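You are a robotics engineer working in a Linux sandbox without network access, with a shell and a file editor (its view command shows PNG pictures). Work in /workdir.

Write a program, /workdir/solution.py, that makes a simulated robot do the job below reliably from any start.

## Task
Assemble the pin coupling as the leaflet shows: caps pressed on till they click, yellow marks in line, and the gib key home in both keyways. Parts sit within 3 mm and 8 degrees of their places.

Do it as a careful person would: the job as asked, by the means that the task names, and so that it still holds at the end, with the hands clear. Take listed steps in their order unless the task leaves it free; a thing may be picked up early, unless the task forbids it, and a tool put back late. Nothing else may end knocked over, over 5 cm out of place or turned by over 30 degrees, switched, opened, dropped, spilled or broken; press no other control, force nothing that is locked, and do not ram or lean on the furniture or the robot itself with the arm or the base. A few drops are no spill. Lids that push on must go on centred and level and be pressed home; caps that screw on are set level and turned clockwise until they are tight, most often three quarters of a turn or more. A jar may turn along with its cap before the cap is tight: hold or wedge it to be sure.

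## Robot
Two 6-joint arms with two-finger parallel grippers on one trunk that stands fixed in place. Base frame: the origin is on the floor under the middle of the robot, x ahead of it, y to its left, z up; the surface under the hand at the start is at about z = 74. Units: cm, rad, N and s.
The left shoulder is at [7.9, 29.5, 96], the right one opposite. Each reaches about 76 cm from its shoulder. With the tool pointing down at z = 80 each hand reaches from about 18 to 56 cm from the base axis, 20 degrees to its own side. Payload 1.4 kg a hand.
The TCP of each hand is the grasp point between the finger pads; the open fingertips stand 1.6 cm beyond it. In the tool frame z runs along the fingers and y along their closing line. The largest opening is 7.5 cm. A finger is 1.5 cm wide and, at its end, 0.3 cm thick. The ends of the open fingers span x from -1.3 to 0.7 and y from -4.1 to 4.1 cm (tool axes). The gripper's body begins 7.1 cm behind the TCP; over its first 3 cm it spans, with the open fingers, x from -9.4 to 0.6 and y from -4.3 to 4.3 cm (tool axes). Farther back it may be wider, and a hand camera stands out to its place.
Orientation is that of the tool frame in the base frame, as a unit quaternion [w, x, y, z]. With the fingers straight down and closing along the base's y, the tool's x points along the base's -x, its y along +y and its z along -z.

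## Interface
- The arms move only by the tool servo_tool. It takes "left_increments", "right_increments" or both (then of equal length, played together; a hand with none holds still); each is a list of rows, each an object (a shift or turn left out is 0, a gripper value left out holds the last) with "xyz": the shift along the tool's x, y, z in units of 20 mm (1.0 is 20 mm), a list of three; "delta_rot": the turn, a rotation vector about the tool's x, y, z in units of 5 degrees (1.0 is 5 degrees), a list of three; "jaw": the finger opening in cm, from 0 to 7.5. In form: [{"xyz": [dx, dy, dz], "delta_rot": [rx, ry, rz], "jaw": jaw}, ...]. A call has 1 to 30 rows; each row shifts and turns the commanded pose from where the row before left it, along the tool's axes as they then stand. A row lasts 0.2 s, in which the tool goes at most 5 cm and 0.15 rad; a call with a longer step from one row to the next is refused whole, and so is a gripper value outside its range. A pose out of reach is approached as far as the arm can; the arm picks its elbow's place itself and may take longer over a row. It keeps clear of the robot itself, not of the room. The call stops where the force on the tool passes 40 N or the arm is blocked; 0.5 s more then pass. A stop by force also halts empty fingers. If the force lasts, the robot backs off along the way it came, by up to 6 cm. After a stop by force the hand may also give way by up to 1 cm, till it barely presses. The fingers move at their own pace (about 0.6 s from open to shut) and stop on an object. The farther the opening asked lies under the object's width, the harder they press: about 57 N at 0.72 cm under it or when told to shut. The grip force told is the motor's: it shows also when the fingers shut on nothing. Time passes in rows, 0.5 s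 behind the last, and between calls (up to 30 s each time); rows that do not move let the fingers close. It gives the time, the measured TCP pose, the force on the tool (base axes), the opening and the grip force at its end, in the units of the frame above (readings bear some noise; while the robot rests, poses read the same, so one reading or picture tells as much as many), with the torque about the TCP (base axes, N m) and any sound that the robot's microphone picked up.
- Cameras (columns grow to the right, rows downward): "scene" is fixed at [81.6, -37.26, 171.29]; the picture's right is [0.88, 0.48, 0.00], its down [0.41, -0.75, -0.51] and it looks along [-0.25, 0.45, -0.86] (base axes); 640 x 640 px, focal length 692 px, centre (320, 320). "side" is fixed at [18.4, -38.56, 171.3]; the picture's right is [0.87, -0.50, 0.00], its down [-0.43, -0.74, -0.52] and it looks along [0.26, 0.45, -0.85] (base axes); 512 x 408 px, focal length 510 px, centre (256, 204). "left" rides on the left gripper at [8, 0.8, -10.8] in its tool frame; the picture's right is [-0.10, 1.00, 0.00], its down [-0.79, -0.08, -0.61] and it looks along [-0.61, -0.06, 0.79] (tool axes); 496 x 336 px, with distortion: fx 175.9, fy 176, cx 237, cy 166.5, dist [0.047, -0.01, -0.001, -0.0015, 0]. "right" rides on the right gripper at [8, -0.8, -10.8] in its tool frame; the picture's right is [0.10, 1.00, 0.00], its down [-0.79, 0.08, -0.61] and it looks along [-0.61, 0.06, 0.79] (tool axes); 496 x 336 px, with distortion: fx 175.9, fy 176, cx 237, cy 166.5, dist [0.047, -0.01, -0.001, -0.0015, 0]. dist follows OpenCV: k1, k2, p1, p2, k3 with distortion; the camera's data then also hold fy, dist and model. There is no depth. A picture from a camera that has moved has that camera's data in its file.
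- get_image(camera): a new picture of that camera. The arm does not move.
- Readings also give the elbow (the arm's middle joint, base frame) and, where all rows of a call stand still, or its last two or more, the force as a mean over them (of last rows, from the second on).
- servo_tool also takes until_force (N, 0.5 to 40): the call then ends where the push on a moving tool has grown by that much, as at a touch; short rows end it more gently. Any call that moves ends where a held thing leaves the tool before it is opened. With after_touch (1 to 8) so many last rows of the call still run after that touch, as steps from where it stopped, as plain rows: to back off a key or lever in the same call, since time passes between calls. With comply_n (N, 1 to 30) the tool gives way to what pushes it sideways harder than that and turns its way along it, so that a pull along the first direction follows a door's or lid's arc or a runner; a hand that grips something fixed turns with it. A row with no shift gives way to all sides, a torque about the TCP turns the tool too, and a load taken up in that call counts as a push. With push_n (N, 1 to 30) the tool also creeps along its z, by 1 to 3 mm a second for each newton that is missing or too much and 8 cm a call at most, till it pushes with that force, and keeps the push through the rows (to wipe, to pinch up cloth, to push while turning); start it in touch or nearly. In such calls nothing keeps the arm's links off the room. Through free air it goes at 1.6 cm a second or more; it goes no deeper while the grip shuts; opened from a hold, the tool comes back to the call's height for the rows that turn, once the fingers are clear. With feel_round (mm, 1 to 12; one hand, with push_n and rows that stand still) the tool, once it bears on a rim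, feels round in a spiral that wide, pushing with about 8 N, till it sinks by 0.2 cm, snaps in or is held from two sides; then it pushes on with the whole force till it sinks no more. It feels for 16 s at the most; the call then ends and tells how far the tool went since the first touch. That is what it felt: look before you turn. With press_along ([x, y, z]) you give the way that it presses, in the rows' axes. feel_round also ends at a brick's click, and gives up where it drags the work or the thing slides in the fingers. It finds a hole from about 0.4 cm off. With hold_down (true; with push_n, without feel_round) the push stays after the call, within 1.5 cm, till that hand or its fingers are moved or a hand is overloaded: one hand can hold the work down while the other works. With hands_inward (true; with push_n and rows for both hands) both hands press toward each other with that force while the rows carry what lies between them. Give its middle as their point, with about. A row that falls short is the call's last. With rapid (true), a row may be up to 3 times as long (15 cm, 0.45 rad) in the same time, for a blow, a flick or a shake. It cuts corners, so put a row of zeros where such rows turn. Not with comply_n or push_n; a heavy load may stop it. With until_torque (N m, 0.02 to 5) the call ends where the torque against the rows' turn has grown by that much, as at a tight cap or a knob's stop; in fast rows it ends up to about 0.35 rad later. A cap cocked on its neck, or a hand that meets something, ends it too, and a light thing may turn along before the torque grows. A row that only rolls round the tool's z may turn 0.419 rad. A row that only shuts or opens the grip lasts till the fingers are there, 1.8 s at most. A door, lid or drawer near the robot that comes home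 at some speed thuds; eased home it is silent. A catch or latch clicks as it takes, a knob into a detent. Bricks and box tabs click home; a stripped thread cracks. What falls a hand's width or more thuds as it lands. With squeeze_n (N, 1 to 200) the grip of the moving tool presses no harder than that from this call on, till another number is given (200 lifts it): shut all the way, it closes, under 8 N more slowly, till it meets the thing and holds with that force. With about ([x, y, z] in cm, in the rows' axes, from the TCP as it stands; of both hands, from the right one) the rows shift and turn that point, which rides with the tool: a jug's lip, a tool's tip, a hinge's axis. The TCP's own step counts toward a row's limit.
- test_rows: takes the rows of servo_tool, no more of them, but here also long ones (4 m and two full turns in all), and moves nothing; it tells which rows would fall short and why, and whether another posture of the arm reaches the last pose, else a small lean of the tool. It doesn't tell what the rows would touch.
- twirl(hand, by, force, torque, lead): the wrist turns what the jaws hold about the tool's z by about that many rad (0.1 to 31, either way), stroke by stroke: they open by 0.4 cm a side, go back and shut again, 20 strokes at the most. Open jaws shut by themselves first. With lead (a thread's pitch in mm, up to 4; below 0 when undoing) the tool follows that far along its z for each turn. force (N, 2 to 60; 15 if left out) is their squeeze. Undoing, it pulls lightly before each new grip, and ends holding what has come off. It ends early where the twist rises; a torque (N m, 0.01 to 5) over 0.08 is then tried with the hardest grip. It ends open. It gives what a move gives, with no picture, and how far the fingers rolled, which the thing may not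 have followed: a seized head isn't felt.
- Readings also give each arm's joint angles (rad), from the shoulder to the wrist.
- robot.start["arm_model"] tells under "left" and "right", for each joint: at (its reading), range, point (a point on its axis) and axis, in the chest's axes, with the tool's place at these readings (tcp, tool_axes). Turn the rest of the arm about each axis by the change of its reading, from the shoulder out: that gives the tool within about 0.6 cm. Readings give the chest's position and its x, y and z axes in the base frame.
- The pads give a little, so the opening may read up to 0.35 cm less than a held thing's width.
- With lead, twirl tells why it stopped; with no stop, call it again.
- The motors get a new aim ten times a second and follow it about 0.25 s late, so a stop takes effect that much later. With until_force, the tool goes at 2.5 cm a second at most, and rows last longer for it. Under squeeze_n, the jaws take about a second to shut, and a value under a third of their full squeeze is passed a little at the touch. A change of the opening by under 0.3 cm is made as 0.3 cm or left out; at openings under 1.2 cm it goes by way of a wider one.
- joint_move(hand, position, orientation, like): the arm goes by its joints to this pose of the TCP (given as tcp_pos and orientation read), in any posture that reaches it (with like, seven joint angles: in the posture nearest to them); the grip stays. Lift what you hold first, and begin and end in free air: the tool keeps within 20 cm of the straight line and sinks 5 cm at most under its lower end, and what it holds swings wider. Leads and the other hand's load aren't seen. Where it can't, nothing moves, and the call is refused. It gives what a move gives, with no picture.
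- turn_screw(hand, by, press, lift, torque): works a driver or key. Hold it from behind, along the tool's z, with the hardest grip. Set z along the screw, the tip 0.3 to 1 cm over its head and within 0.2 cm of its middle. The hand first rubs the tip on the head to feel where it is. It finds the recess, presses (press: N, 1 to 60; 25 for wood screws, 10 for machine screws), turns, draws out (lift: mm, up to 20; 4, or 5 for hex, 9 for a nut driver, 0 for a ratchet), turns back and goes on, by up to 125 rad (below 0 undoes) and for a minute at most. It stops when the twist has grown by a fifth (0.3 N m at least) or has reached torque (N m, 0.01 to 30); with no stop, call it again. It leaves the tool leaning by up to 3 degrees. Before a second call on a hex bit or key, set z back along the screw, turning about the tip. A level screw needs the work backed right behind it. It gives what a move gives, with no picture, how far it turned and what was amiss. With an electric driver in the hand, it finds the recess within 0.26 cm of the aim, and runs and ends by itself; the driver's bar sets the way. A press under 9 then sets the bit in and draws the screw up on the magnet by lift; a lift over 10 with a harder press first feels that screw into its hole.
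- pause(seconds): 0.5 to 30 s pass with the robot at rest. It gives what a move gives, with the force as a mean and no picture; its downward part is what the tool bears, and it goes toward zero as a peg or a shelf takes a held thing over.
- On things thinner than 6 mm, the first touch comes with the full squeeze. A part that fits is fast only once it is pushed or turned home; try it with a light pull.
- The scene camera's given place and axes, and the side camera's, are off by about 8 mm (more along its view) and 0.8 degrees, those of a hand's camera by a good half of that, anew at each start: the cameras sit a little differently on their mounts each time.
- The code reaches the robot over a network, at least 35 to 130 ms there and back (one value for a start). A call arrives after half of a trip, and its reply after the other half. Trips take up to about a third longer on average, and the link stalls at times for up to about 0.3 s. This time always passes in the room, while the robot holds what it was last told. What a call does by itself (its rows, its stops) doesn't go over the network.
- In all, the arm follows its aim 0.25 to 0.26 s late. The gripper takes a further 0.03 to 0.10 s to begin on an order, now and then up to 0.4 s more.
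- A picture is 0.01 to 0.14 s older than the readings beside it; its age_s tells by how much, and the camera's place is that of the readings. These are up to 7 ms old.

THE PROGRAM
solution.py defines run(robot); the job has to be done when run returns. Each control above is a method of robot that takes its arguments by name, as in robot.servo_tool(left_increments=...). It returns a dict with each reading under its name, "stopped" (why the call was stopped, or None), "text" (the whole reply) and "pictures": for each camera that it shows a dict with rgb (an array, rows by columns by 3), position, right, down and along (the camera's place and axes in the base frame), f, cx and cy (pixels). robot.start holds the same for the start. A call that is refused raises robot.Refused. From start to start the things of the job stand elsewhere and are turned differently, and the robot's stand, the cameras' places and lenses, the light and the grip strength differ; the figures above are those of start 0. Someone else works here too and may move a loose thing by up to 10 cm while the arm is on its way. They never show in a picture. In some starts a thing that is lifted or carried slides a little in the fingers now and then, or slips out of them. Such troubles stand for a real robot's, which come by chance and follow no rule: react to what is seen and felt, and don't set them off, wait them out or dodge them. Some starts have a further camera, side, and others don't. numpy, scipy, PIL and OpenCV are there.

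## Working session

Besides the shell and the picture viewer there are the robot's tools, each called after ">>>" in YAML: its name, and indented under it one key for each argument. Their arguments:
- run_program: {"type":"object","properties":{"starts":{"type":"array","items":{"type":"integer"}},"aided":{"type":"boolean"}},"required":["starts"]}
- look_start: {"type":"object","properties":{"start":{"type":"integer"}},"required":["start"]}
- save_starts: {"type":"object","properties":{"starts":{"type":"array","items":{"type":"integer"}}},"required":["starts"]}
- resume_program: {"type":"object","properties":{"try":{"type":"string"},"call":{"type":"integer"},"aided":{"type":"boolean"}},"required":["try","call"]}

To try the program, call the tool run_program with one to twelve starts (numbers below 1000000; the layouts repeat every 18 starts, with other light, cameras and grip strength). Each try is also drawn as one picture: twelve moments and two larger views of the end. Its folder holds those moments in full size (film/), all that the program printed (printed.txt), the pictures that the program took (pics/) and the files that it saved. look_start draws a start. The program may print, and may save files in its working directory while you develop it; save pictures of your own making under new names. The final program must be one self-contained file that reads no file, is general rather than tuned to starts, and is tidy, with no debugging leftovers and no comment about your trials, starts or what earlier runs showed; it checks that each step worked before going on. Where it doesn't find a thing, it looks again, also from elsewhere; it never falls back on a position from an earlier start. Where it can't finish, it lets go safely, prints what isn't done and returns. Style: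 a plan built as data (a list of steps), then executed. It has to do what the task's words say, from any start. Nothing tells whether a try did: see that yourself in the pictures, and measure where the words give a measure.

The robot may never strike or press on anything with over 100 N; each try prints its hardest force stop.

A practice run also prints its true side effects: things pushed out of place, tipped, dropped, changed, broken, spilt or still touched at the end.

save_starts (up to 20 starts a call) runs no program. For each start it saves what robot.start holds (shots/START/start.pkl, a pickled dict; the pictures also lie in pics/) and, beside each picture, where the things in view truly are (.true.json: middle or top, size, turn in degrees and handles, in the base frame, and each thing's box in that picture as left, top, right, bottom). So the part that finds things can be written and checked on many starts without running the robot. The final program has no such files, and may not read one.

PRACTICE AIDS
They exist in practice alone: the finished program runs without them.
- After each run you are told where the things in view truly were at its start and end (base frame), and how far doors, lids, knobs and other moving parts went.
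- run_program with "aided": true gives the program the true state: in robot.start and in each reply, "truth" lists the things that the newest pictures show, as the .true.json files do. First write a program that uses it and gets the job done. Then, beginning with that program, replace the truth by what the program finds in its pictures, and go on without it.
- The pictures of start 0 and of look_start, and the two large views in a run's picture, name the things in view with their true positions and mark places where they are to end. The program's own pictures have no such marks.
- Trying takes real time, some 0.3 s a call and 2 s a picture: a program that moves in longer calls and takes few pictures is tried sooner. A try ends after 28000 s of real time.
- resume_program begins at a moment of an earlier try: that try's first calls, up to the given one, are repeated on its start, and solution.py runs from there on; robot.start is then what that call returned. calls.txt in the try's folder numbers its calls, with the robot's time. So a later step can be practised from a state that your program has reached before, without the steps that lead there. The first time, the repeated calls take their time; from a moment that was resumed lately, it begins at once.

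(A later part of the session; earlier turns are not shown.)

View /workdir/v/scenes0.png

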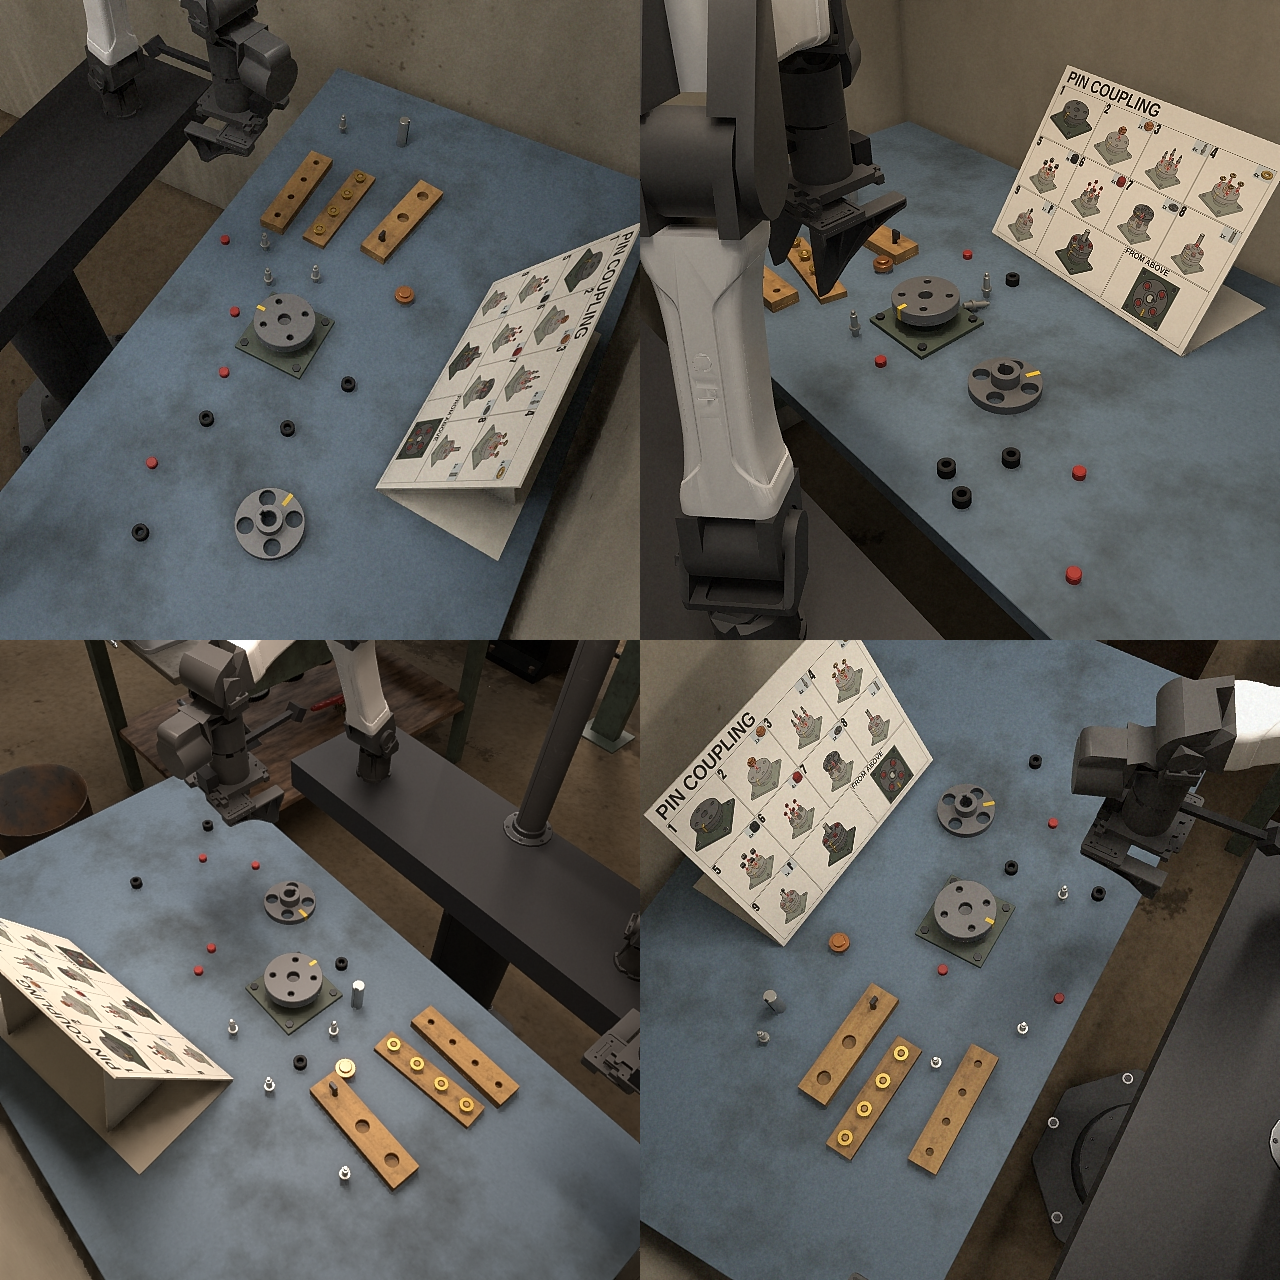

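View /workdir/v/scenes1.png

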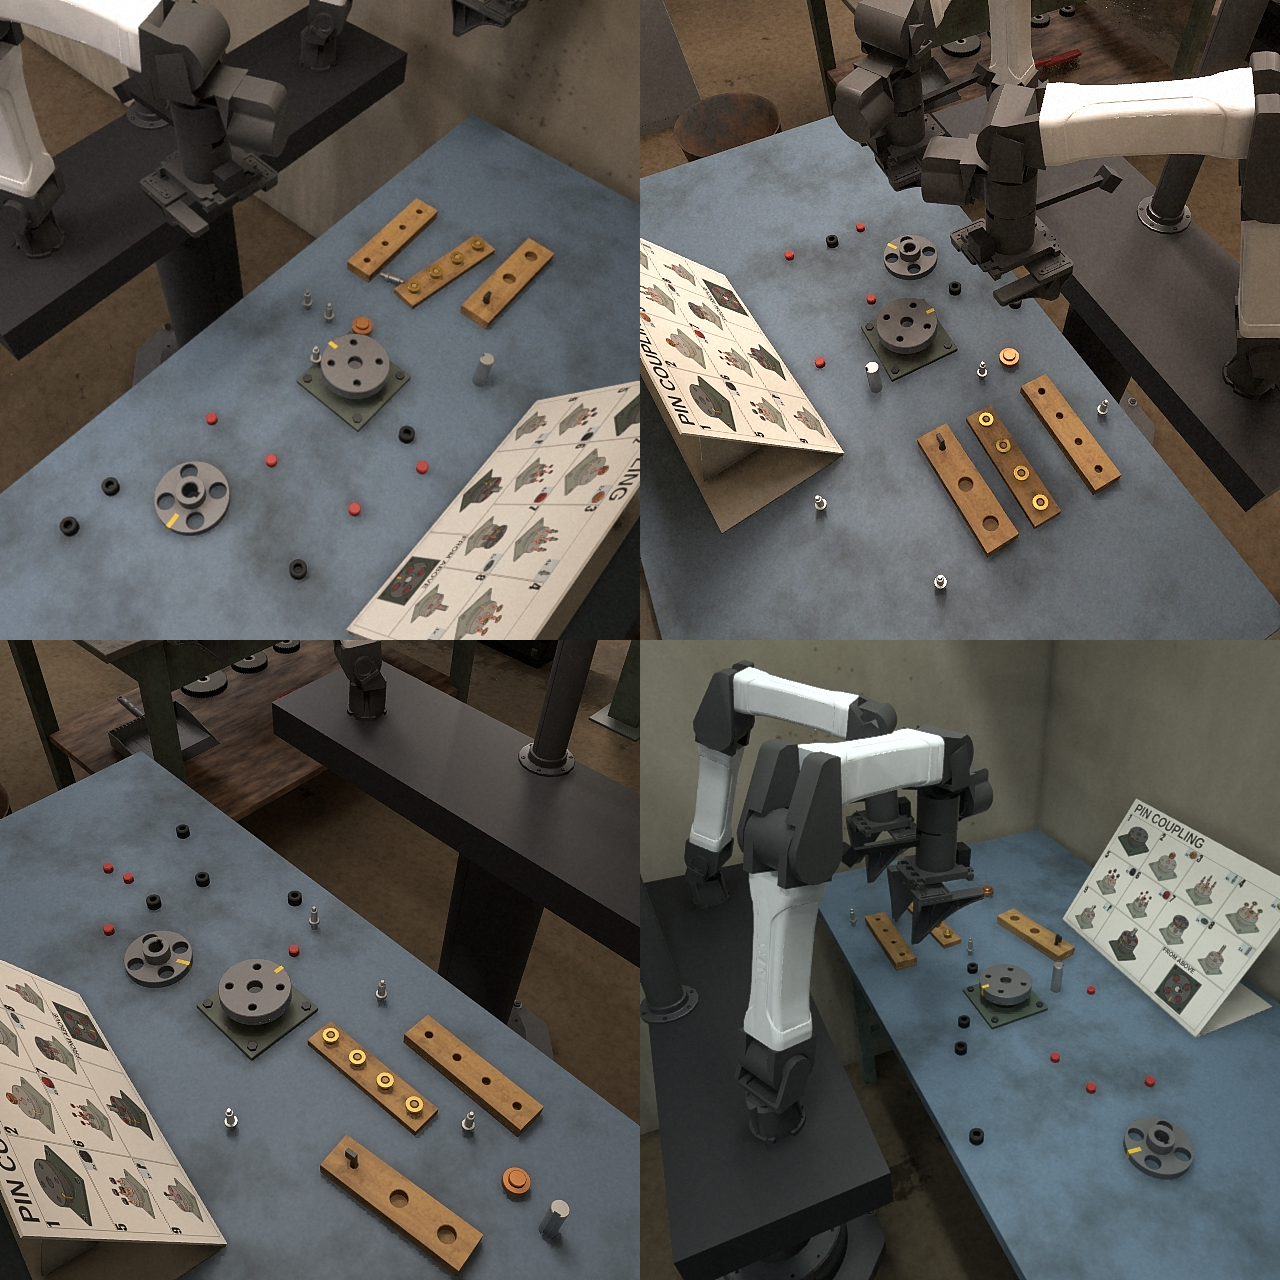

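View /workdir/v/scenes2.png

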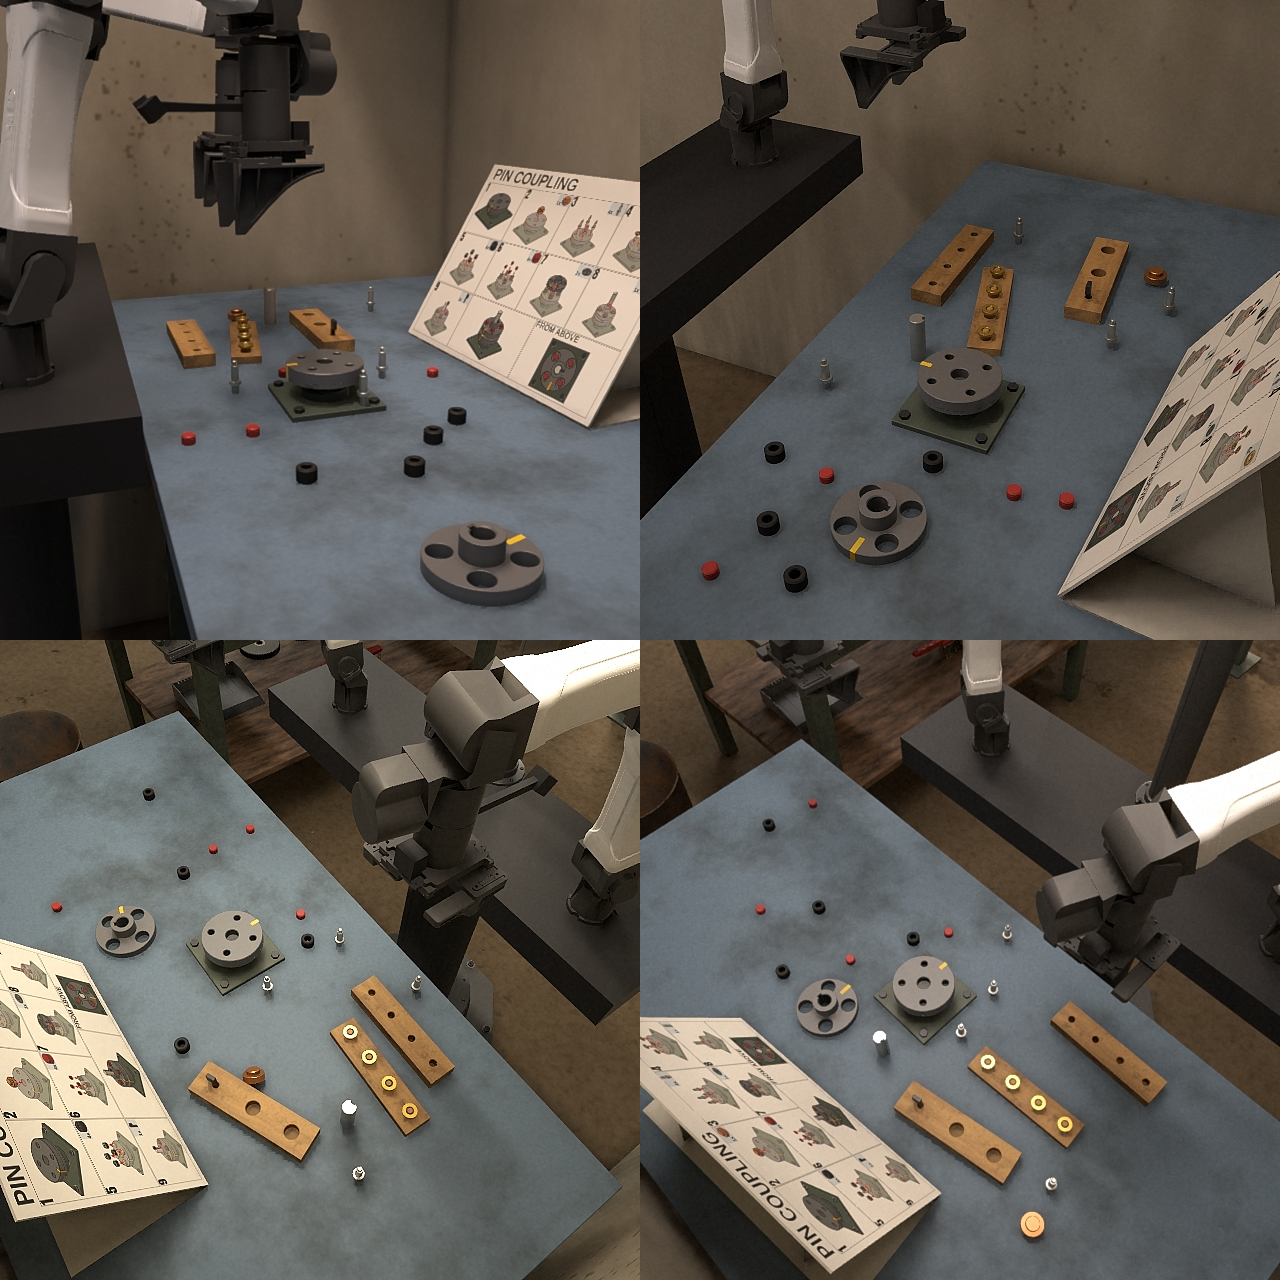

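View /workdir/v/scenes3.png

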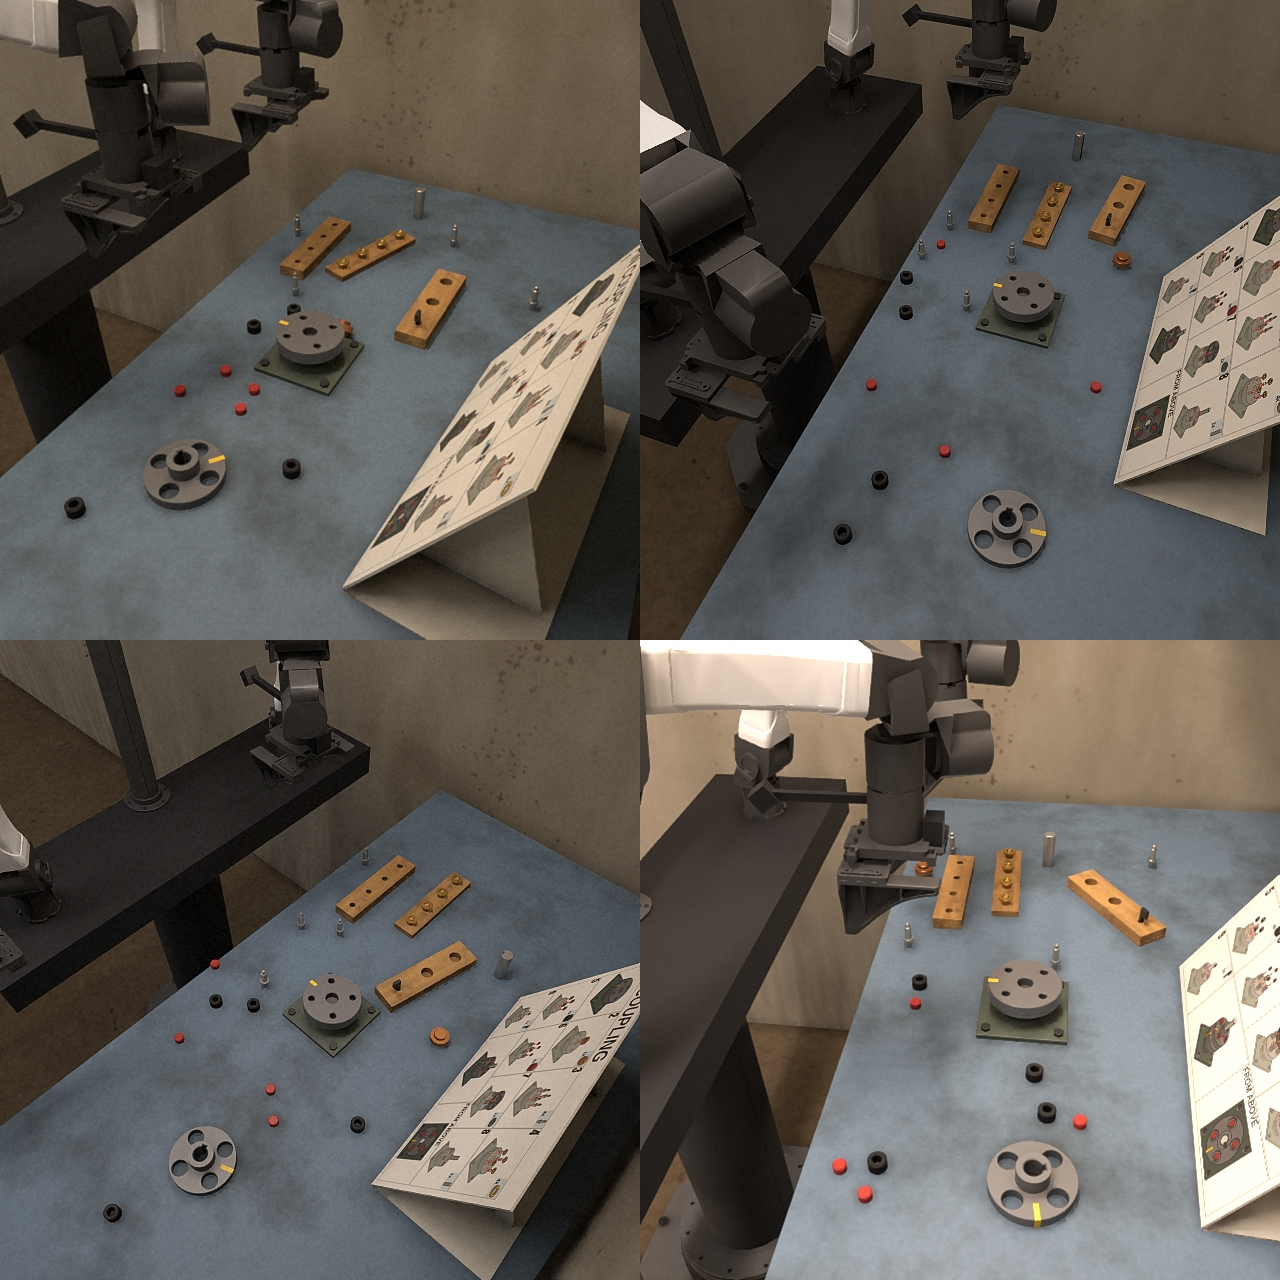

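```bash
cd /workdir; python3 -c "
from PIL import Image
im=Image.open('shots/1/pics/000_scene.png').crop((345,55,640,365)).resize((1180,1240),Image.LANCZOS); im.save('v/a.png')
"
mkdir -p src; cat > src/lib0.py <<'E'
import math, time, pickle
import numpy as np
import cv2
from scipy.spatial.transform import Rotation as Rot

def qmat(q):
    return Rot.from_quat([q[1], q[2], q[3], q[0]]).as_matrix()
def matq(R):
    x, y, z, w = Rot.from_matrix(R).as_quat()
    return [w, x, y, z]
DOWN = np.diag([-1.0, 1.0, -1.0])
def rz(a): return Rot.from_rotvec([0, 0, a]).as_matrix()
def ry(a): return Rot.from_rotvec([0, a, 0]).as_matrix()
def rx(a): return Rot.from_rotvec([a, 0, 0]).as_matrix()
def rows_between(p0, R0, p1, R1, step=3.0, turn=0.12, jaw=None, n=None):
    rv = Rot.from_matrix(R0.T @ R1).as_rotvec()
    n = n or max(1, math.ceil(np.linalg.norm(p1 - p0) / step), math.ceil(np.linalg.norm(rv) / turn))
    rows = []
    for i in range(n):
        R = R0 @ Rot.from_rotvec(rv * i / n).as_matrix()
        row = {"xyz": (R.T @ (p1 - p0) / n / 2.0).tolist(), "delta_rot": (np.degrees(rv) / n / 5.0).tolist()}
        if jaw is not None: row["jaw"] = jaw
        rows.append(row)
    return rows
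class Arm:
    def __init__(s, robot, name):
        s.robot, s.name = robot, name
        s.r = robot.start
        s.cp, s.cR = s.pose()
    def pose(s):
        return np.array(s.r[s.name + "_tcp_pos"]), qmat(s.r[s.name + "_orientation"])
    def go(s, p, R=None, jaw=None, step=3.0, fromread=False, **kw):
        p = np.array(p, float); R = s.cR if R is None else R
        p0, R0 = s.pose() if fromread else (s.cp, s.cR)
        rows = rows_between(p0, R0, p, R, step=step, jaw=jaw)
        for i in range(0, len(rows), 30):
            s.r = s.robot.servo_tool(**{s.name + "_increments": rows[i:i + 30]}, **kw)
        s.cp, s.cR = p, R
        q, Q = s.pose()
        print(s.name, "t", s.r["clock"], "cmd", np.round(p, 2), "err", np.round(q - p, 2), "rot", np.round(np.degrees(Rot.from_matrix(Q @ R.T).as_rotvec()), 2), "F", s.r[s.name + "_ft_force"], s.r["stopped"], list(s.r["pictures"]))
        return s.r
E
cat > src/e1.py <<'E'
def run(robot):
    t=time.time()
    A = Arm(robot, "right")
    r = A.go([40, -20, 97], DOWN)
    print(r["text"]); print(r.keys()); print(time.time()-t)
    for i in range(3):
        A.go(A.cp, A.cR)
    # tool pitched so that the camera faces the leaflet
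    R = ry(math.radians(-25)) @ DOWN
    for p in ([58, -12, 92], [66,-12,92], [66, -2, 92], [66, 8, 92], [64,8,85], [64,-2,85],[64,-12,85]):
        A.go(p, R)
        t=time.time()
        r = robot.get_image(camera="right")
        print(time.time()-t)
    print(r["text"]); print(r.keys())
    robot.get_image(camera="scene")
E
cat src/lib0.py src/e1.py > solution.py
```

```text
(no output)
```

View /workdir/v/a.png

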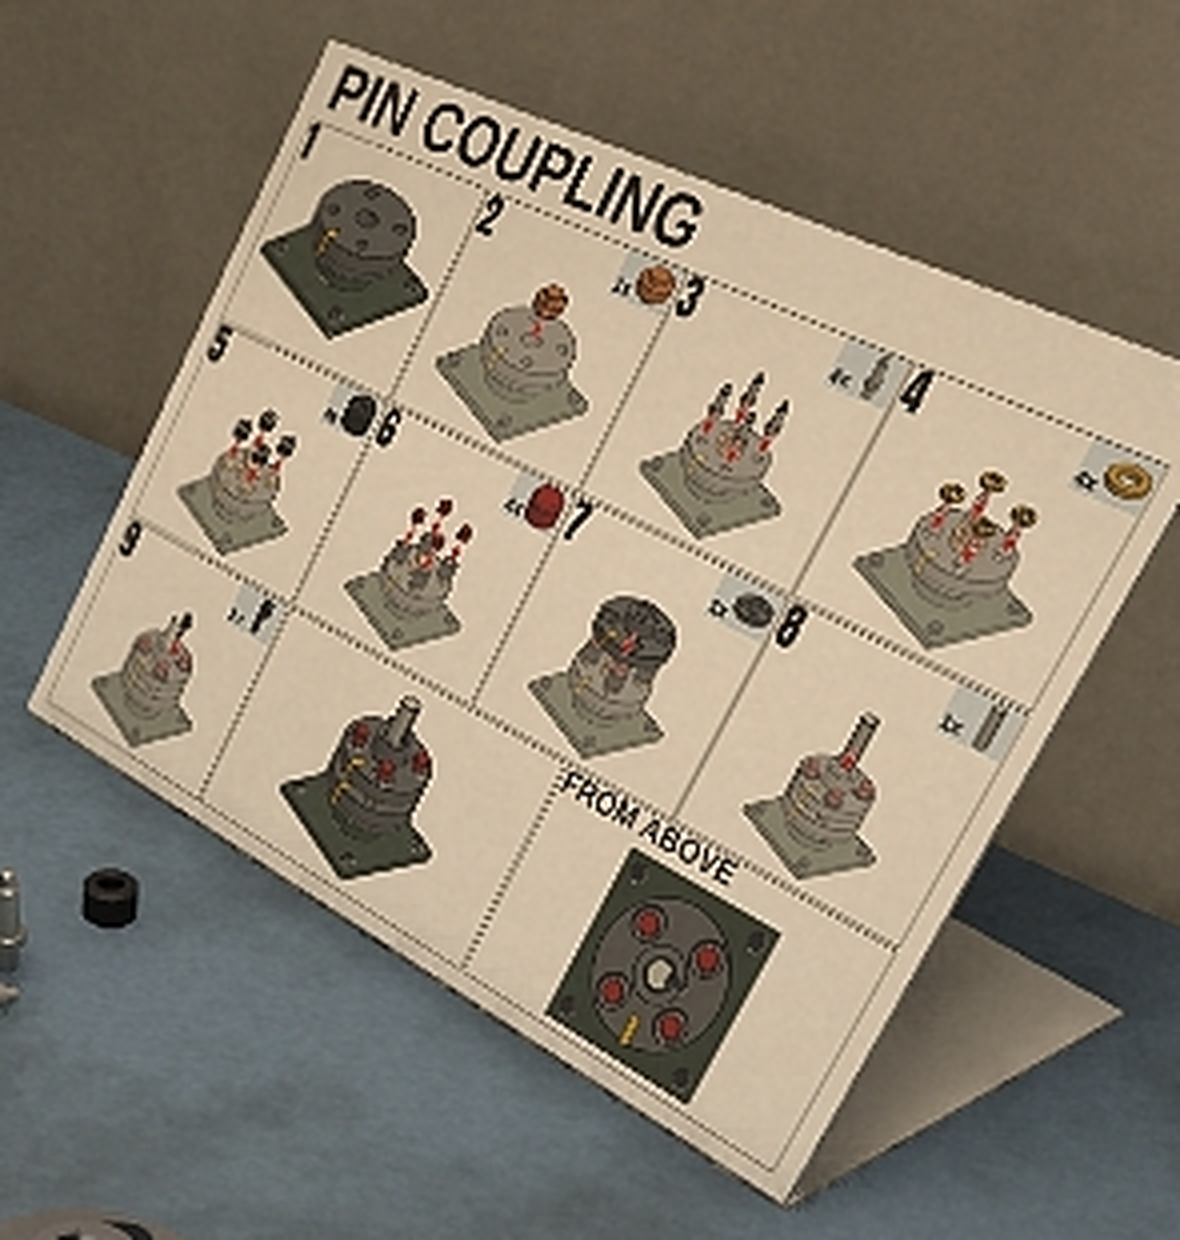

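>>> run_program:
  starts: [0]
  aided: true

```text
start 0: the program ran to its end; ended at 14 s after 19 calls; force stops 0; side effects: none; picture: runs/003_start0/film.png
truly, at the start (base frame, cm): drive pin middle [50.2, 20.8, 76.2], turned 7.0 degrees; brass pin washer middle [46.9, 43.9, 76.2], turned -93.0 degrees; rubber buffer middle [64.2, 5.8, 74.8], turned -58.0 degrees; drive pin middle [37.8, 54.5, 76.2], turned -46.0 degrees; brass pin washer middle [46.6, 39.1, 76.2], turned -93.0 degrees; rubber buffer middle [49.4, -28.2, 74.8], turned 151.0 degrees; drive pin middle [39.2, 22.4, 76.2], turned -52.0 degrees; brass pin washer middle [46.4, 34.3, 76.2], turned -93.0 degrees; rubber buffer middle [59.6, -5.1, 74.8], turned 113.0 degrees; drive pin middle [43.5, 16.4, 76.2], turned -126.0 degrees; brass pin washer middle [46.1, 29.5, 76.2], turned -93.0 degrees; rubber buffer middle [48.1, -9.7, 74.8], turned 7.0 degrees; centring piece middle [64.9, 24.8, 75.1], turned 125.0 degrees; upper coupling half middle [64.4, -18.5, 75.7], turned 171.0 degrees; keywayed shaft middle [49.2, 57.2, 77.1], turned 2.0 degrees; gib key middle [56.8, 32.4, 76.5], turned -99.0 degrees
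truly, at the end (base frame, cm): drive pin middle [50.2, 20.8, 76.2], turned 7.0 degrees; brass pin washer middle [46.9, 43.9, 76.2], turned -93.0 degrees; rubber buffer middle [64.2, 5.8, 74.8], turned -58.0 degrees; drive pin middle [37.8, 54.5, 76.2], turned -46.0 degrees; brass pin washer middle [46.6, 39.1, 76.2], turned -93.0 degrees; rubber buffer middle [49.4, -28.2, 74.8], turned 151.0 degrees; drive pin middle [39.2, 22.4, 76.2], turned -52.0 degrees; brass pin washer middle [46.4, 34.3, 76.2], turned -93.0 degrees; rubber buffer middle [59.6, -5.1, 74.8], turned 113.0 degrees; drive pin middle [43.5, 16.4, 76.2], turned -126.0 degrees; brass pin washer middle [46.1, 29.5, 76.2], turned -93.0 degrees; rubber buffer middle [48.1, -9.7, 74.8], turned 7.0 degrees; centring piece middle [64.9, 24.8, 75.1], turned 125.0 degrees; upper coupling half middle [64.4, -18.5, 75.7], turned 171.0 degrees; keywayed shaft middle [49.2, 57.2, 77.1], turned 2.0 degrees; gib key middle [56.8, 32.4, 76.5], turned -99.0 degrees
32.35, 22.52, 97.64]
left_orientation: [0.0, 0.002, 1.0, -0.003]
left_ft_force: [-0.1, 0.0, 0.7]
left_ft_torque: [0.02, 0.01, 0.02]
left_grip_width: 7.5
left_finger_force: 0.0
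left_joint angles: [0.236, 0.168, 0.0, 1.658, 1.314, 1.564, 0.232]
left_elbow: [12.2, 28.5, 122.0]
right_tcp_pos: [39.93, -19.89, 96.94]
right_orientation: [0.004, -0.003, 1.0, 0.002]
right_ft_force: [-3.1, -0.9, -1.4]
right_ft_torque: [0.08, 0.0, 0.06]
right_grip_width: 7.5
right_finger_force: 0.0
right_joint angles: [0.258, 0.485, 0.0, 1.26, 1.389, 1.569, 0.251]
right_elbow: [19.81, -26.31, 119.41]
right joints allow a turn about the tool's z of: [1.745, -2.443]
chest position: [0.0, -0.01, 96.0]
chest axes: [[1.0, 0.0, 0.0], [0.0, 1.0, 0.0], [0.0, 0.0, 1.0]]
dict_keys(['stopped', 'text', 'clock', 'left_tcp_pos', 'left_orientation', 'left_ft_force', 'left_ft_torque', 'left_grip_width', 'left_finger_force', 'left_joint angles', 'left_elbow', 'right_tcp_pos', 'right_orientation', 'right_ft_force', 'right_ft_torque', 'right_grip_width', 'right_finger_force', 'right_joint angles', 'right_elbow', "right joints allow a turn about the tool's z of", 'chest position', 'chest axes', 'truth', 'pictures'])
2.6851699352264404
right t 3.0 cmd [ 40. -20.  97.] err [-0.05  0.12 -0.05] rot [ 0.23 -0.46  0.34] F [-3.5, -1.0, -1.0] None []
right t 3.8 cmd [ 40. -20.  97.] err [-0.04  0.12 -0.05] rot [ 0.23 -0.46  0.34] F [-2.2, -1.6, -1.2] None []
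right t 4.6 cmd [ 40. -20.  97.] err [-0.04  0.12 -0.05] rot [ 0.23 -0.46  0.34] F [-3.1, -0.9, 0.4] None []
right t 6.6 cmd [ 58. -12.  92.] err [-0.04  0.1   0.07] rot [ 0.17 -0.29  0.27] F [-4.6, -1.0, -1.6] None []
1.2533879280090332
right t 7.6 cmd [ 66. -12.  92.] err [-7.34  0.15  0.  ] rot [ 0.31 -0.41  0.19] F [-2.0, 0.0, 0.4] None []
0.7176401615142822
right t 8.5 cmd [66. -2. 92.] err [-7.51 -9.43  0.02] rot [ 0.12 -0.29  0.5 ] F [-0.1, -0.1, 0.7] None []
0.704615592956543
right t 9.4 cmd [66.  8. 92.] err [ -7.76 -18.66  -0.06] rot [ 0.31 -0.29  0.19] F [-0.3, -0.3, 0.7] None []
0.8326029777526855
right t 10.8 cmd [64.  8. 85.] err [ -7.79 -18.76  -0.3 ] rot [ 0.04 -0.07  0.36] F [-0.7, -0.1, -0.9] None []
0.8047809600830078
right t 12.3 cmd [64. -2. 85.] err [ -7.72 -18.77  -0.38] rot [-0.31 -0.18 -0.19] F [5.2, 1.4, -0.2] None []
1.0590629577636719
right t 13.8 cmd [ 64. -12.  85.] err [ -7.67 -18.8   -0.39] rot [-0.2  -0.18 -0.16] F [-1.8, 0.0, 0.5] None []
0.9035120010375977
taken
dict_keys(['stopped', 'text', 'taken', 'truth', 'pictures'])
```

```bash
cd /workdir; pip list 2>/dev/null; ls runs/003_start0 runs/003_start0/*/; cat runs/003_start0/calls.txt | cut -c1-200; free -g; which gcc g++ clang
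```

```text
runs/003_start0:
calls.txt
film
film.png
pics
printed.txt
solution.py

runs/003_start0/film/:
00_0s.png
01_0s.png
02_7s.png
03_7s.png
04_7s.png
05_12s.png
06_12s.png
07_14s.png
08_14s.png
09_14s.png
10_14s.png
11_14s.png

runs/003_start0/pics/:
000_left.json
000_left.png
000_right.json
000_right.png
000_scene.json
000_scene.png
000_side.json
000_side.png
007_right.json
007_right.png
009_right.json
009_right.png
011_right.json
011_right.png
013_right.json
013_right.png
015_right.json
015_right.png
018_right.json
018_right.png
020_right.json
020_right.png
021_scene.json
021_scene.png
1 2.2 s servo_tool
2 3.0 s servo_tool
3 3.8 s servo_tool
4 4.6 s servo_tool
5 6.6 s servo_tool
6 6.7 s get_image
7 7.6 s servo_tool
8 7.7 s get_image
9 8.5 s servo_tool
10 8.6 s get_image
11 9.4 s servo_tool
12 9.5 s get_image
13 10.8 s servo_tool
14 10.9 s get_image
15 12.3 s servo_tool
16 12.4 s get_image
17 13.8 s servo_tool
18 13.9 s get_image
19 14.0 s get_image
               total        used        free      shared  buff/cache   available
Mem:               3           0           3           0           0           3
Swap:              0           0           0which: no gcc in (/usr/local/sbin:/usr/local/bin:/usr/sbin:/usr/bin:/sbin:/bin)
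which: no g++ in (/usr/local/sbin:/usr/local/bin:/usr/sbin:/usr/bin:/sbin:/bin)
which: no clang in (/usr/local/sbin:/usr/local/bin:/usr/sbin:/usr/bin:/sbin:/bin)
```

View /workdir/runs/003_start0/film.png

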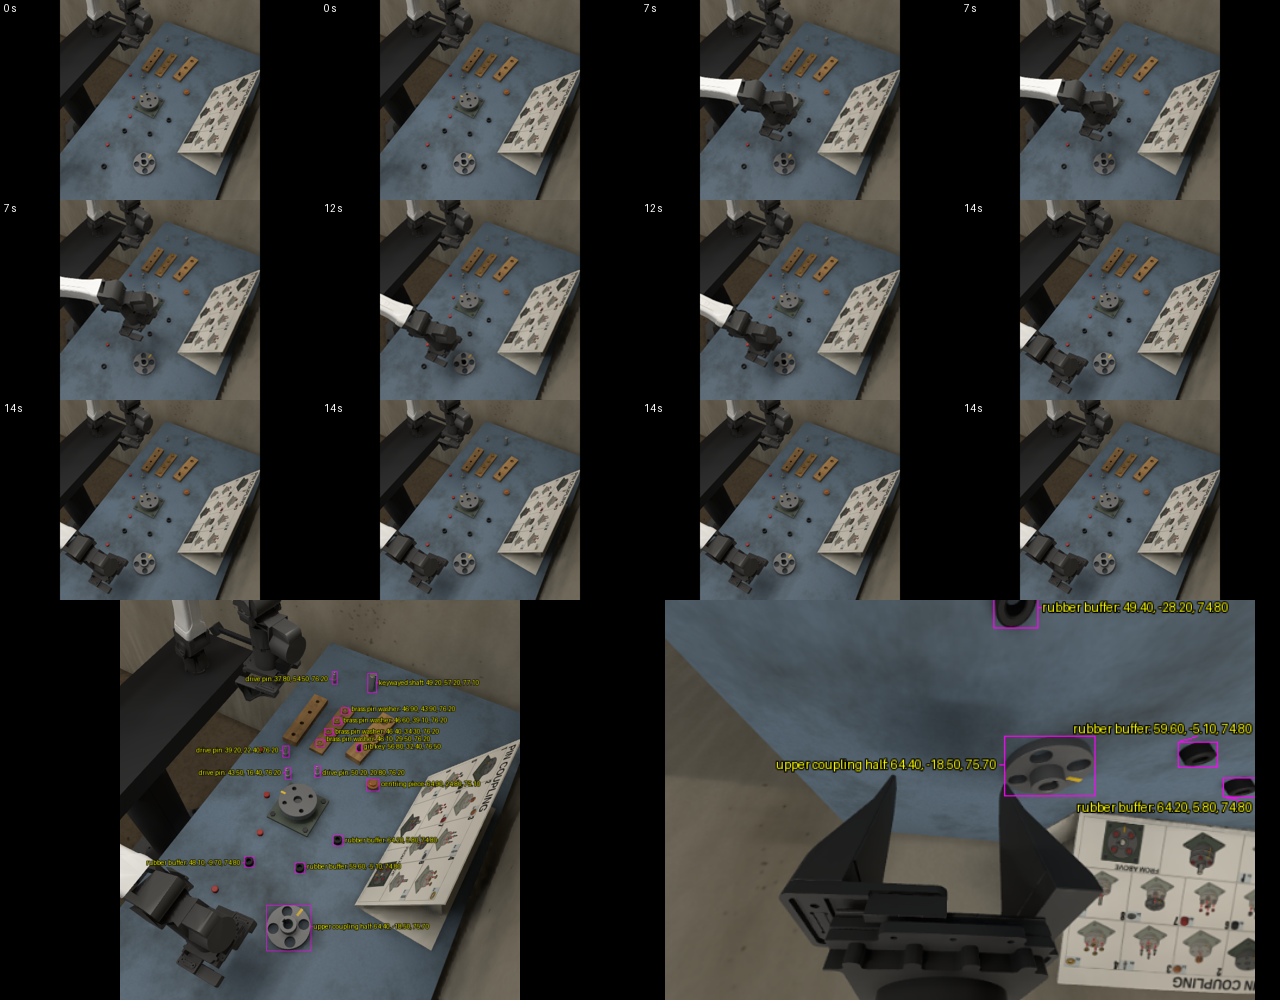

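```bash
cd /workdir; python3 -m pip list 2>/dev/null; python3 -c "
import numpy,scipy,cv2,PIL;print(numpy.__version__,scipy.__version__,cv2.__version__,PIL.__version__)
import importlib
for m in ['mujoco','matplotlib','sklearn','skimage','numba','torch']:
    try: importlib.import_module(m); print(m,'ok')
    except Exception as e: print(m,'no')
"
cat > /tmp/k.py <<'E'
import pickle, numpy as np
from scipy.spatial.transform import Rotation as Rot
np.set_printoptions(precision=3,suppress=True,linewidth=150)
for s in (0,1,5):
  d=pickle.load(open(f'/workdir/shots/{s}/start.pkl','rb'))
  for side in ('left','right'):
    m=d['arm_model'][side]
    # bring to canonical config
    q0=np.array([0,0,0,np.pi/2,np.pi/2,np.pi/2,0])
    R=np.eye(3);t=np.zeros(3); pts=[];ax=[]
    for i in range(7):
        p=R@np.array(m['point'][i])+t;a=R@np.array(m['axis'][i])
        pts.append(p);ax.append(a)
        if i==2: continue
        a=a/np.linalg.norm(a)
        D=Rot.from_rotvec(a*(q0[i]-m['at'][i])).as_matrix()
        R=D@R;t=D@(t-p)+p
    print(s,side);print(np.c_[pts,ax]);print(R@m['tcp']+t);print(R@np.array(m['tool_axes']).T)
E
python3 /tmp/k.py
```

```text
2.3.5 1.16.1 4.12.0 12.3.0
mujoco ok
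matplotlib no
sklearn no
skimage no
numba no
torch no
0 left
[[ 6.    30.    -4.09   0.     0.    -1.   ]
 [ 7.996 29.997  0.    -0.     1.     0.   ]
 [ 7.996 29.997  0.     0.     0.     0.   ]
 [ 8.001 29.999 26.401 -0.     1.     0.   ]
 [32.499 29.999 32.4   -0.     1.     0.   ]
 [36.447 29.996 24.994  1.     0.    -0.   ]
 [32.495 30.003 21.47   0.    -0.     1.   ]]
[28.101 29.999  8.371]
[[-1. -0. -0.]
 [-0.  1.  0.]
 [ 0.  0. -1.]]
0 right
[[  6.    -30.     -4.09    0.      0.      1.   ]
 [  8.002 -29.996  -0.     -0.      1.      0.   ]
 [  8.002 -29.996  -0.      0.      0.      0.   ]
 [  7.994 -29.995  26.4    -0.      1.      0.   ]
 [ 32.504 -29.99   32.4    -0.      1.      0.   ]
 [ 36.446 -30.001  25.005  -1.     -0.      0.   ]
 [ 32.502 -29.995  21.47   -0.     -0.     -1.   ]]
[ 28.094 -29.996   8.372]
[[-1. -0. -0.]
 [-0.  1. -0.]
 [ 0. -0. -1.]]
1 left
[[ 6.    30.    -4.09   0.     0.    -1.   ]
 [ 7.998 30.    -0.    -0.     1.     0.   ]
 [ 7.998 30.    -0.     0.     0.     0.   ]
 [ 8.004 29.998 26.403 -0.     1.    -0.   ]
 [32.498 29.998 32.396 -0.     1.     0.   ]
 [36.451 30.005 24.997  1.     0.    -0.   ]
 [32.507 30.001 21.465  0.     0.     1.   ]]
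[28.098 29.995  8.371]
[[-1.  0. -0.]
 [ 0.  1. -0.]
 [ 0. -0. -1.]]
1 right
[[  6.    -30.     -4.09    0.      0.      1.   ]
 [  8.003 -30.001  -0.      0.      1.      0.   ]
 [  8.003 -30.001  -0.      0.      0.      0.   ]
 [  7.998 -29.999  26.399   0.      1.     -0.   ]
 [ 32.503 -29.996  32.399   0.      1.     -0.   ]
 [ 36.447 -29.999  25.     -1.      0.     -0.   ]
 [ 32.494 -29.999  21.469   0.     -0.     -1.   ]]
[ 28.097 -29.996   8.367]
[[-1. -0.  0.]
 [-0.  1. -0.]
 [-0. -0. -1.]]
5 left
[[ 6.    30.    -4.09   0.     0.    -1.   ]
 [ 8.002 30.     0.    -0.     1.     0.   ]
 [ 8.002 30.    -0.     0.     0.     0.   ]
 [ 7.998 29.992 26.399 -0.     1.     0.   ]
 [32.499 29.993 32.401 -0.     1.    -0.   ]
 [36.445 30.    24.996  1.     0.    -0.   ]
 [32.502 30.    21.47   0.     0.     1.   ]]
[28.099 30.005  8.367]
[[-1. -0. -0.]
 [-0.  1. -0.]
 [ 0.  0. -1.]]
5 right
[[  6.    -30.     -4.09    0.      0.      1.   ]
 [  7.999 -30.002   0.     -0.      1.      0.   ]
 [  7.999 -30.002   0.      0.      0.      0.   ]
 [  7.999 -29.994  26.395  -0.      1.     -0.   ]
 [ 32.497 -29.996  32.399  -0.      1.      0.   ]
 [ 36.452 -30.001  24.996  -1.     -0.      0.   ]
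 [ 32.497 -30.     21.469  -0.      0.     -1.   ]]
[ 28.098 -30.001   8.371]
[[-1. -0. -0.]
 [-0.  1.  0.]
 [ 0.  0. -1.]]
```

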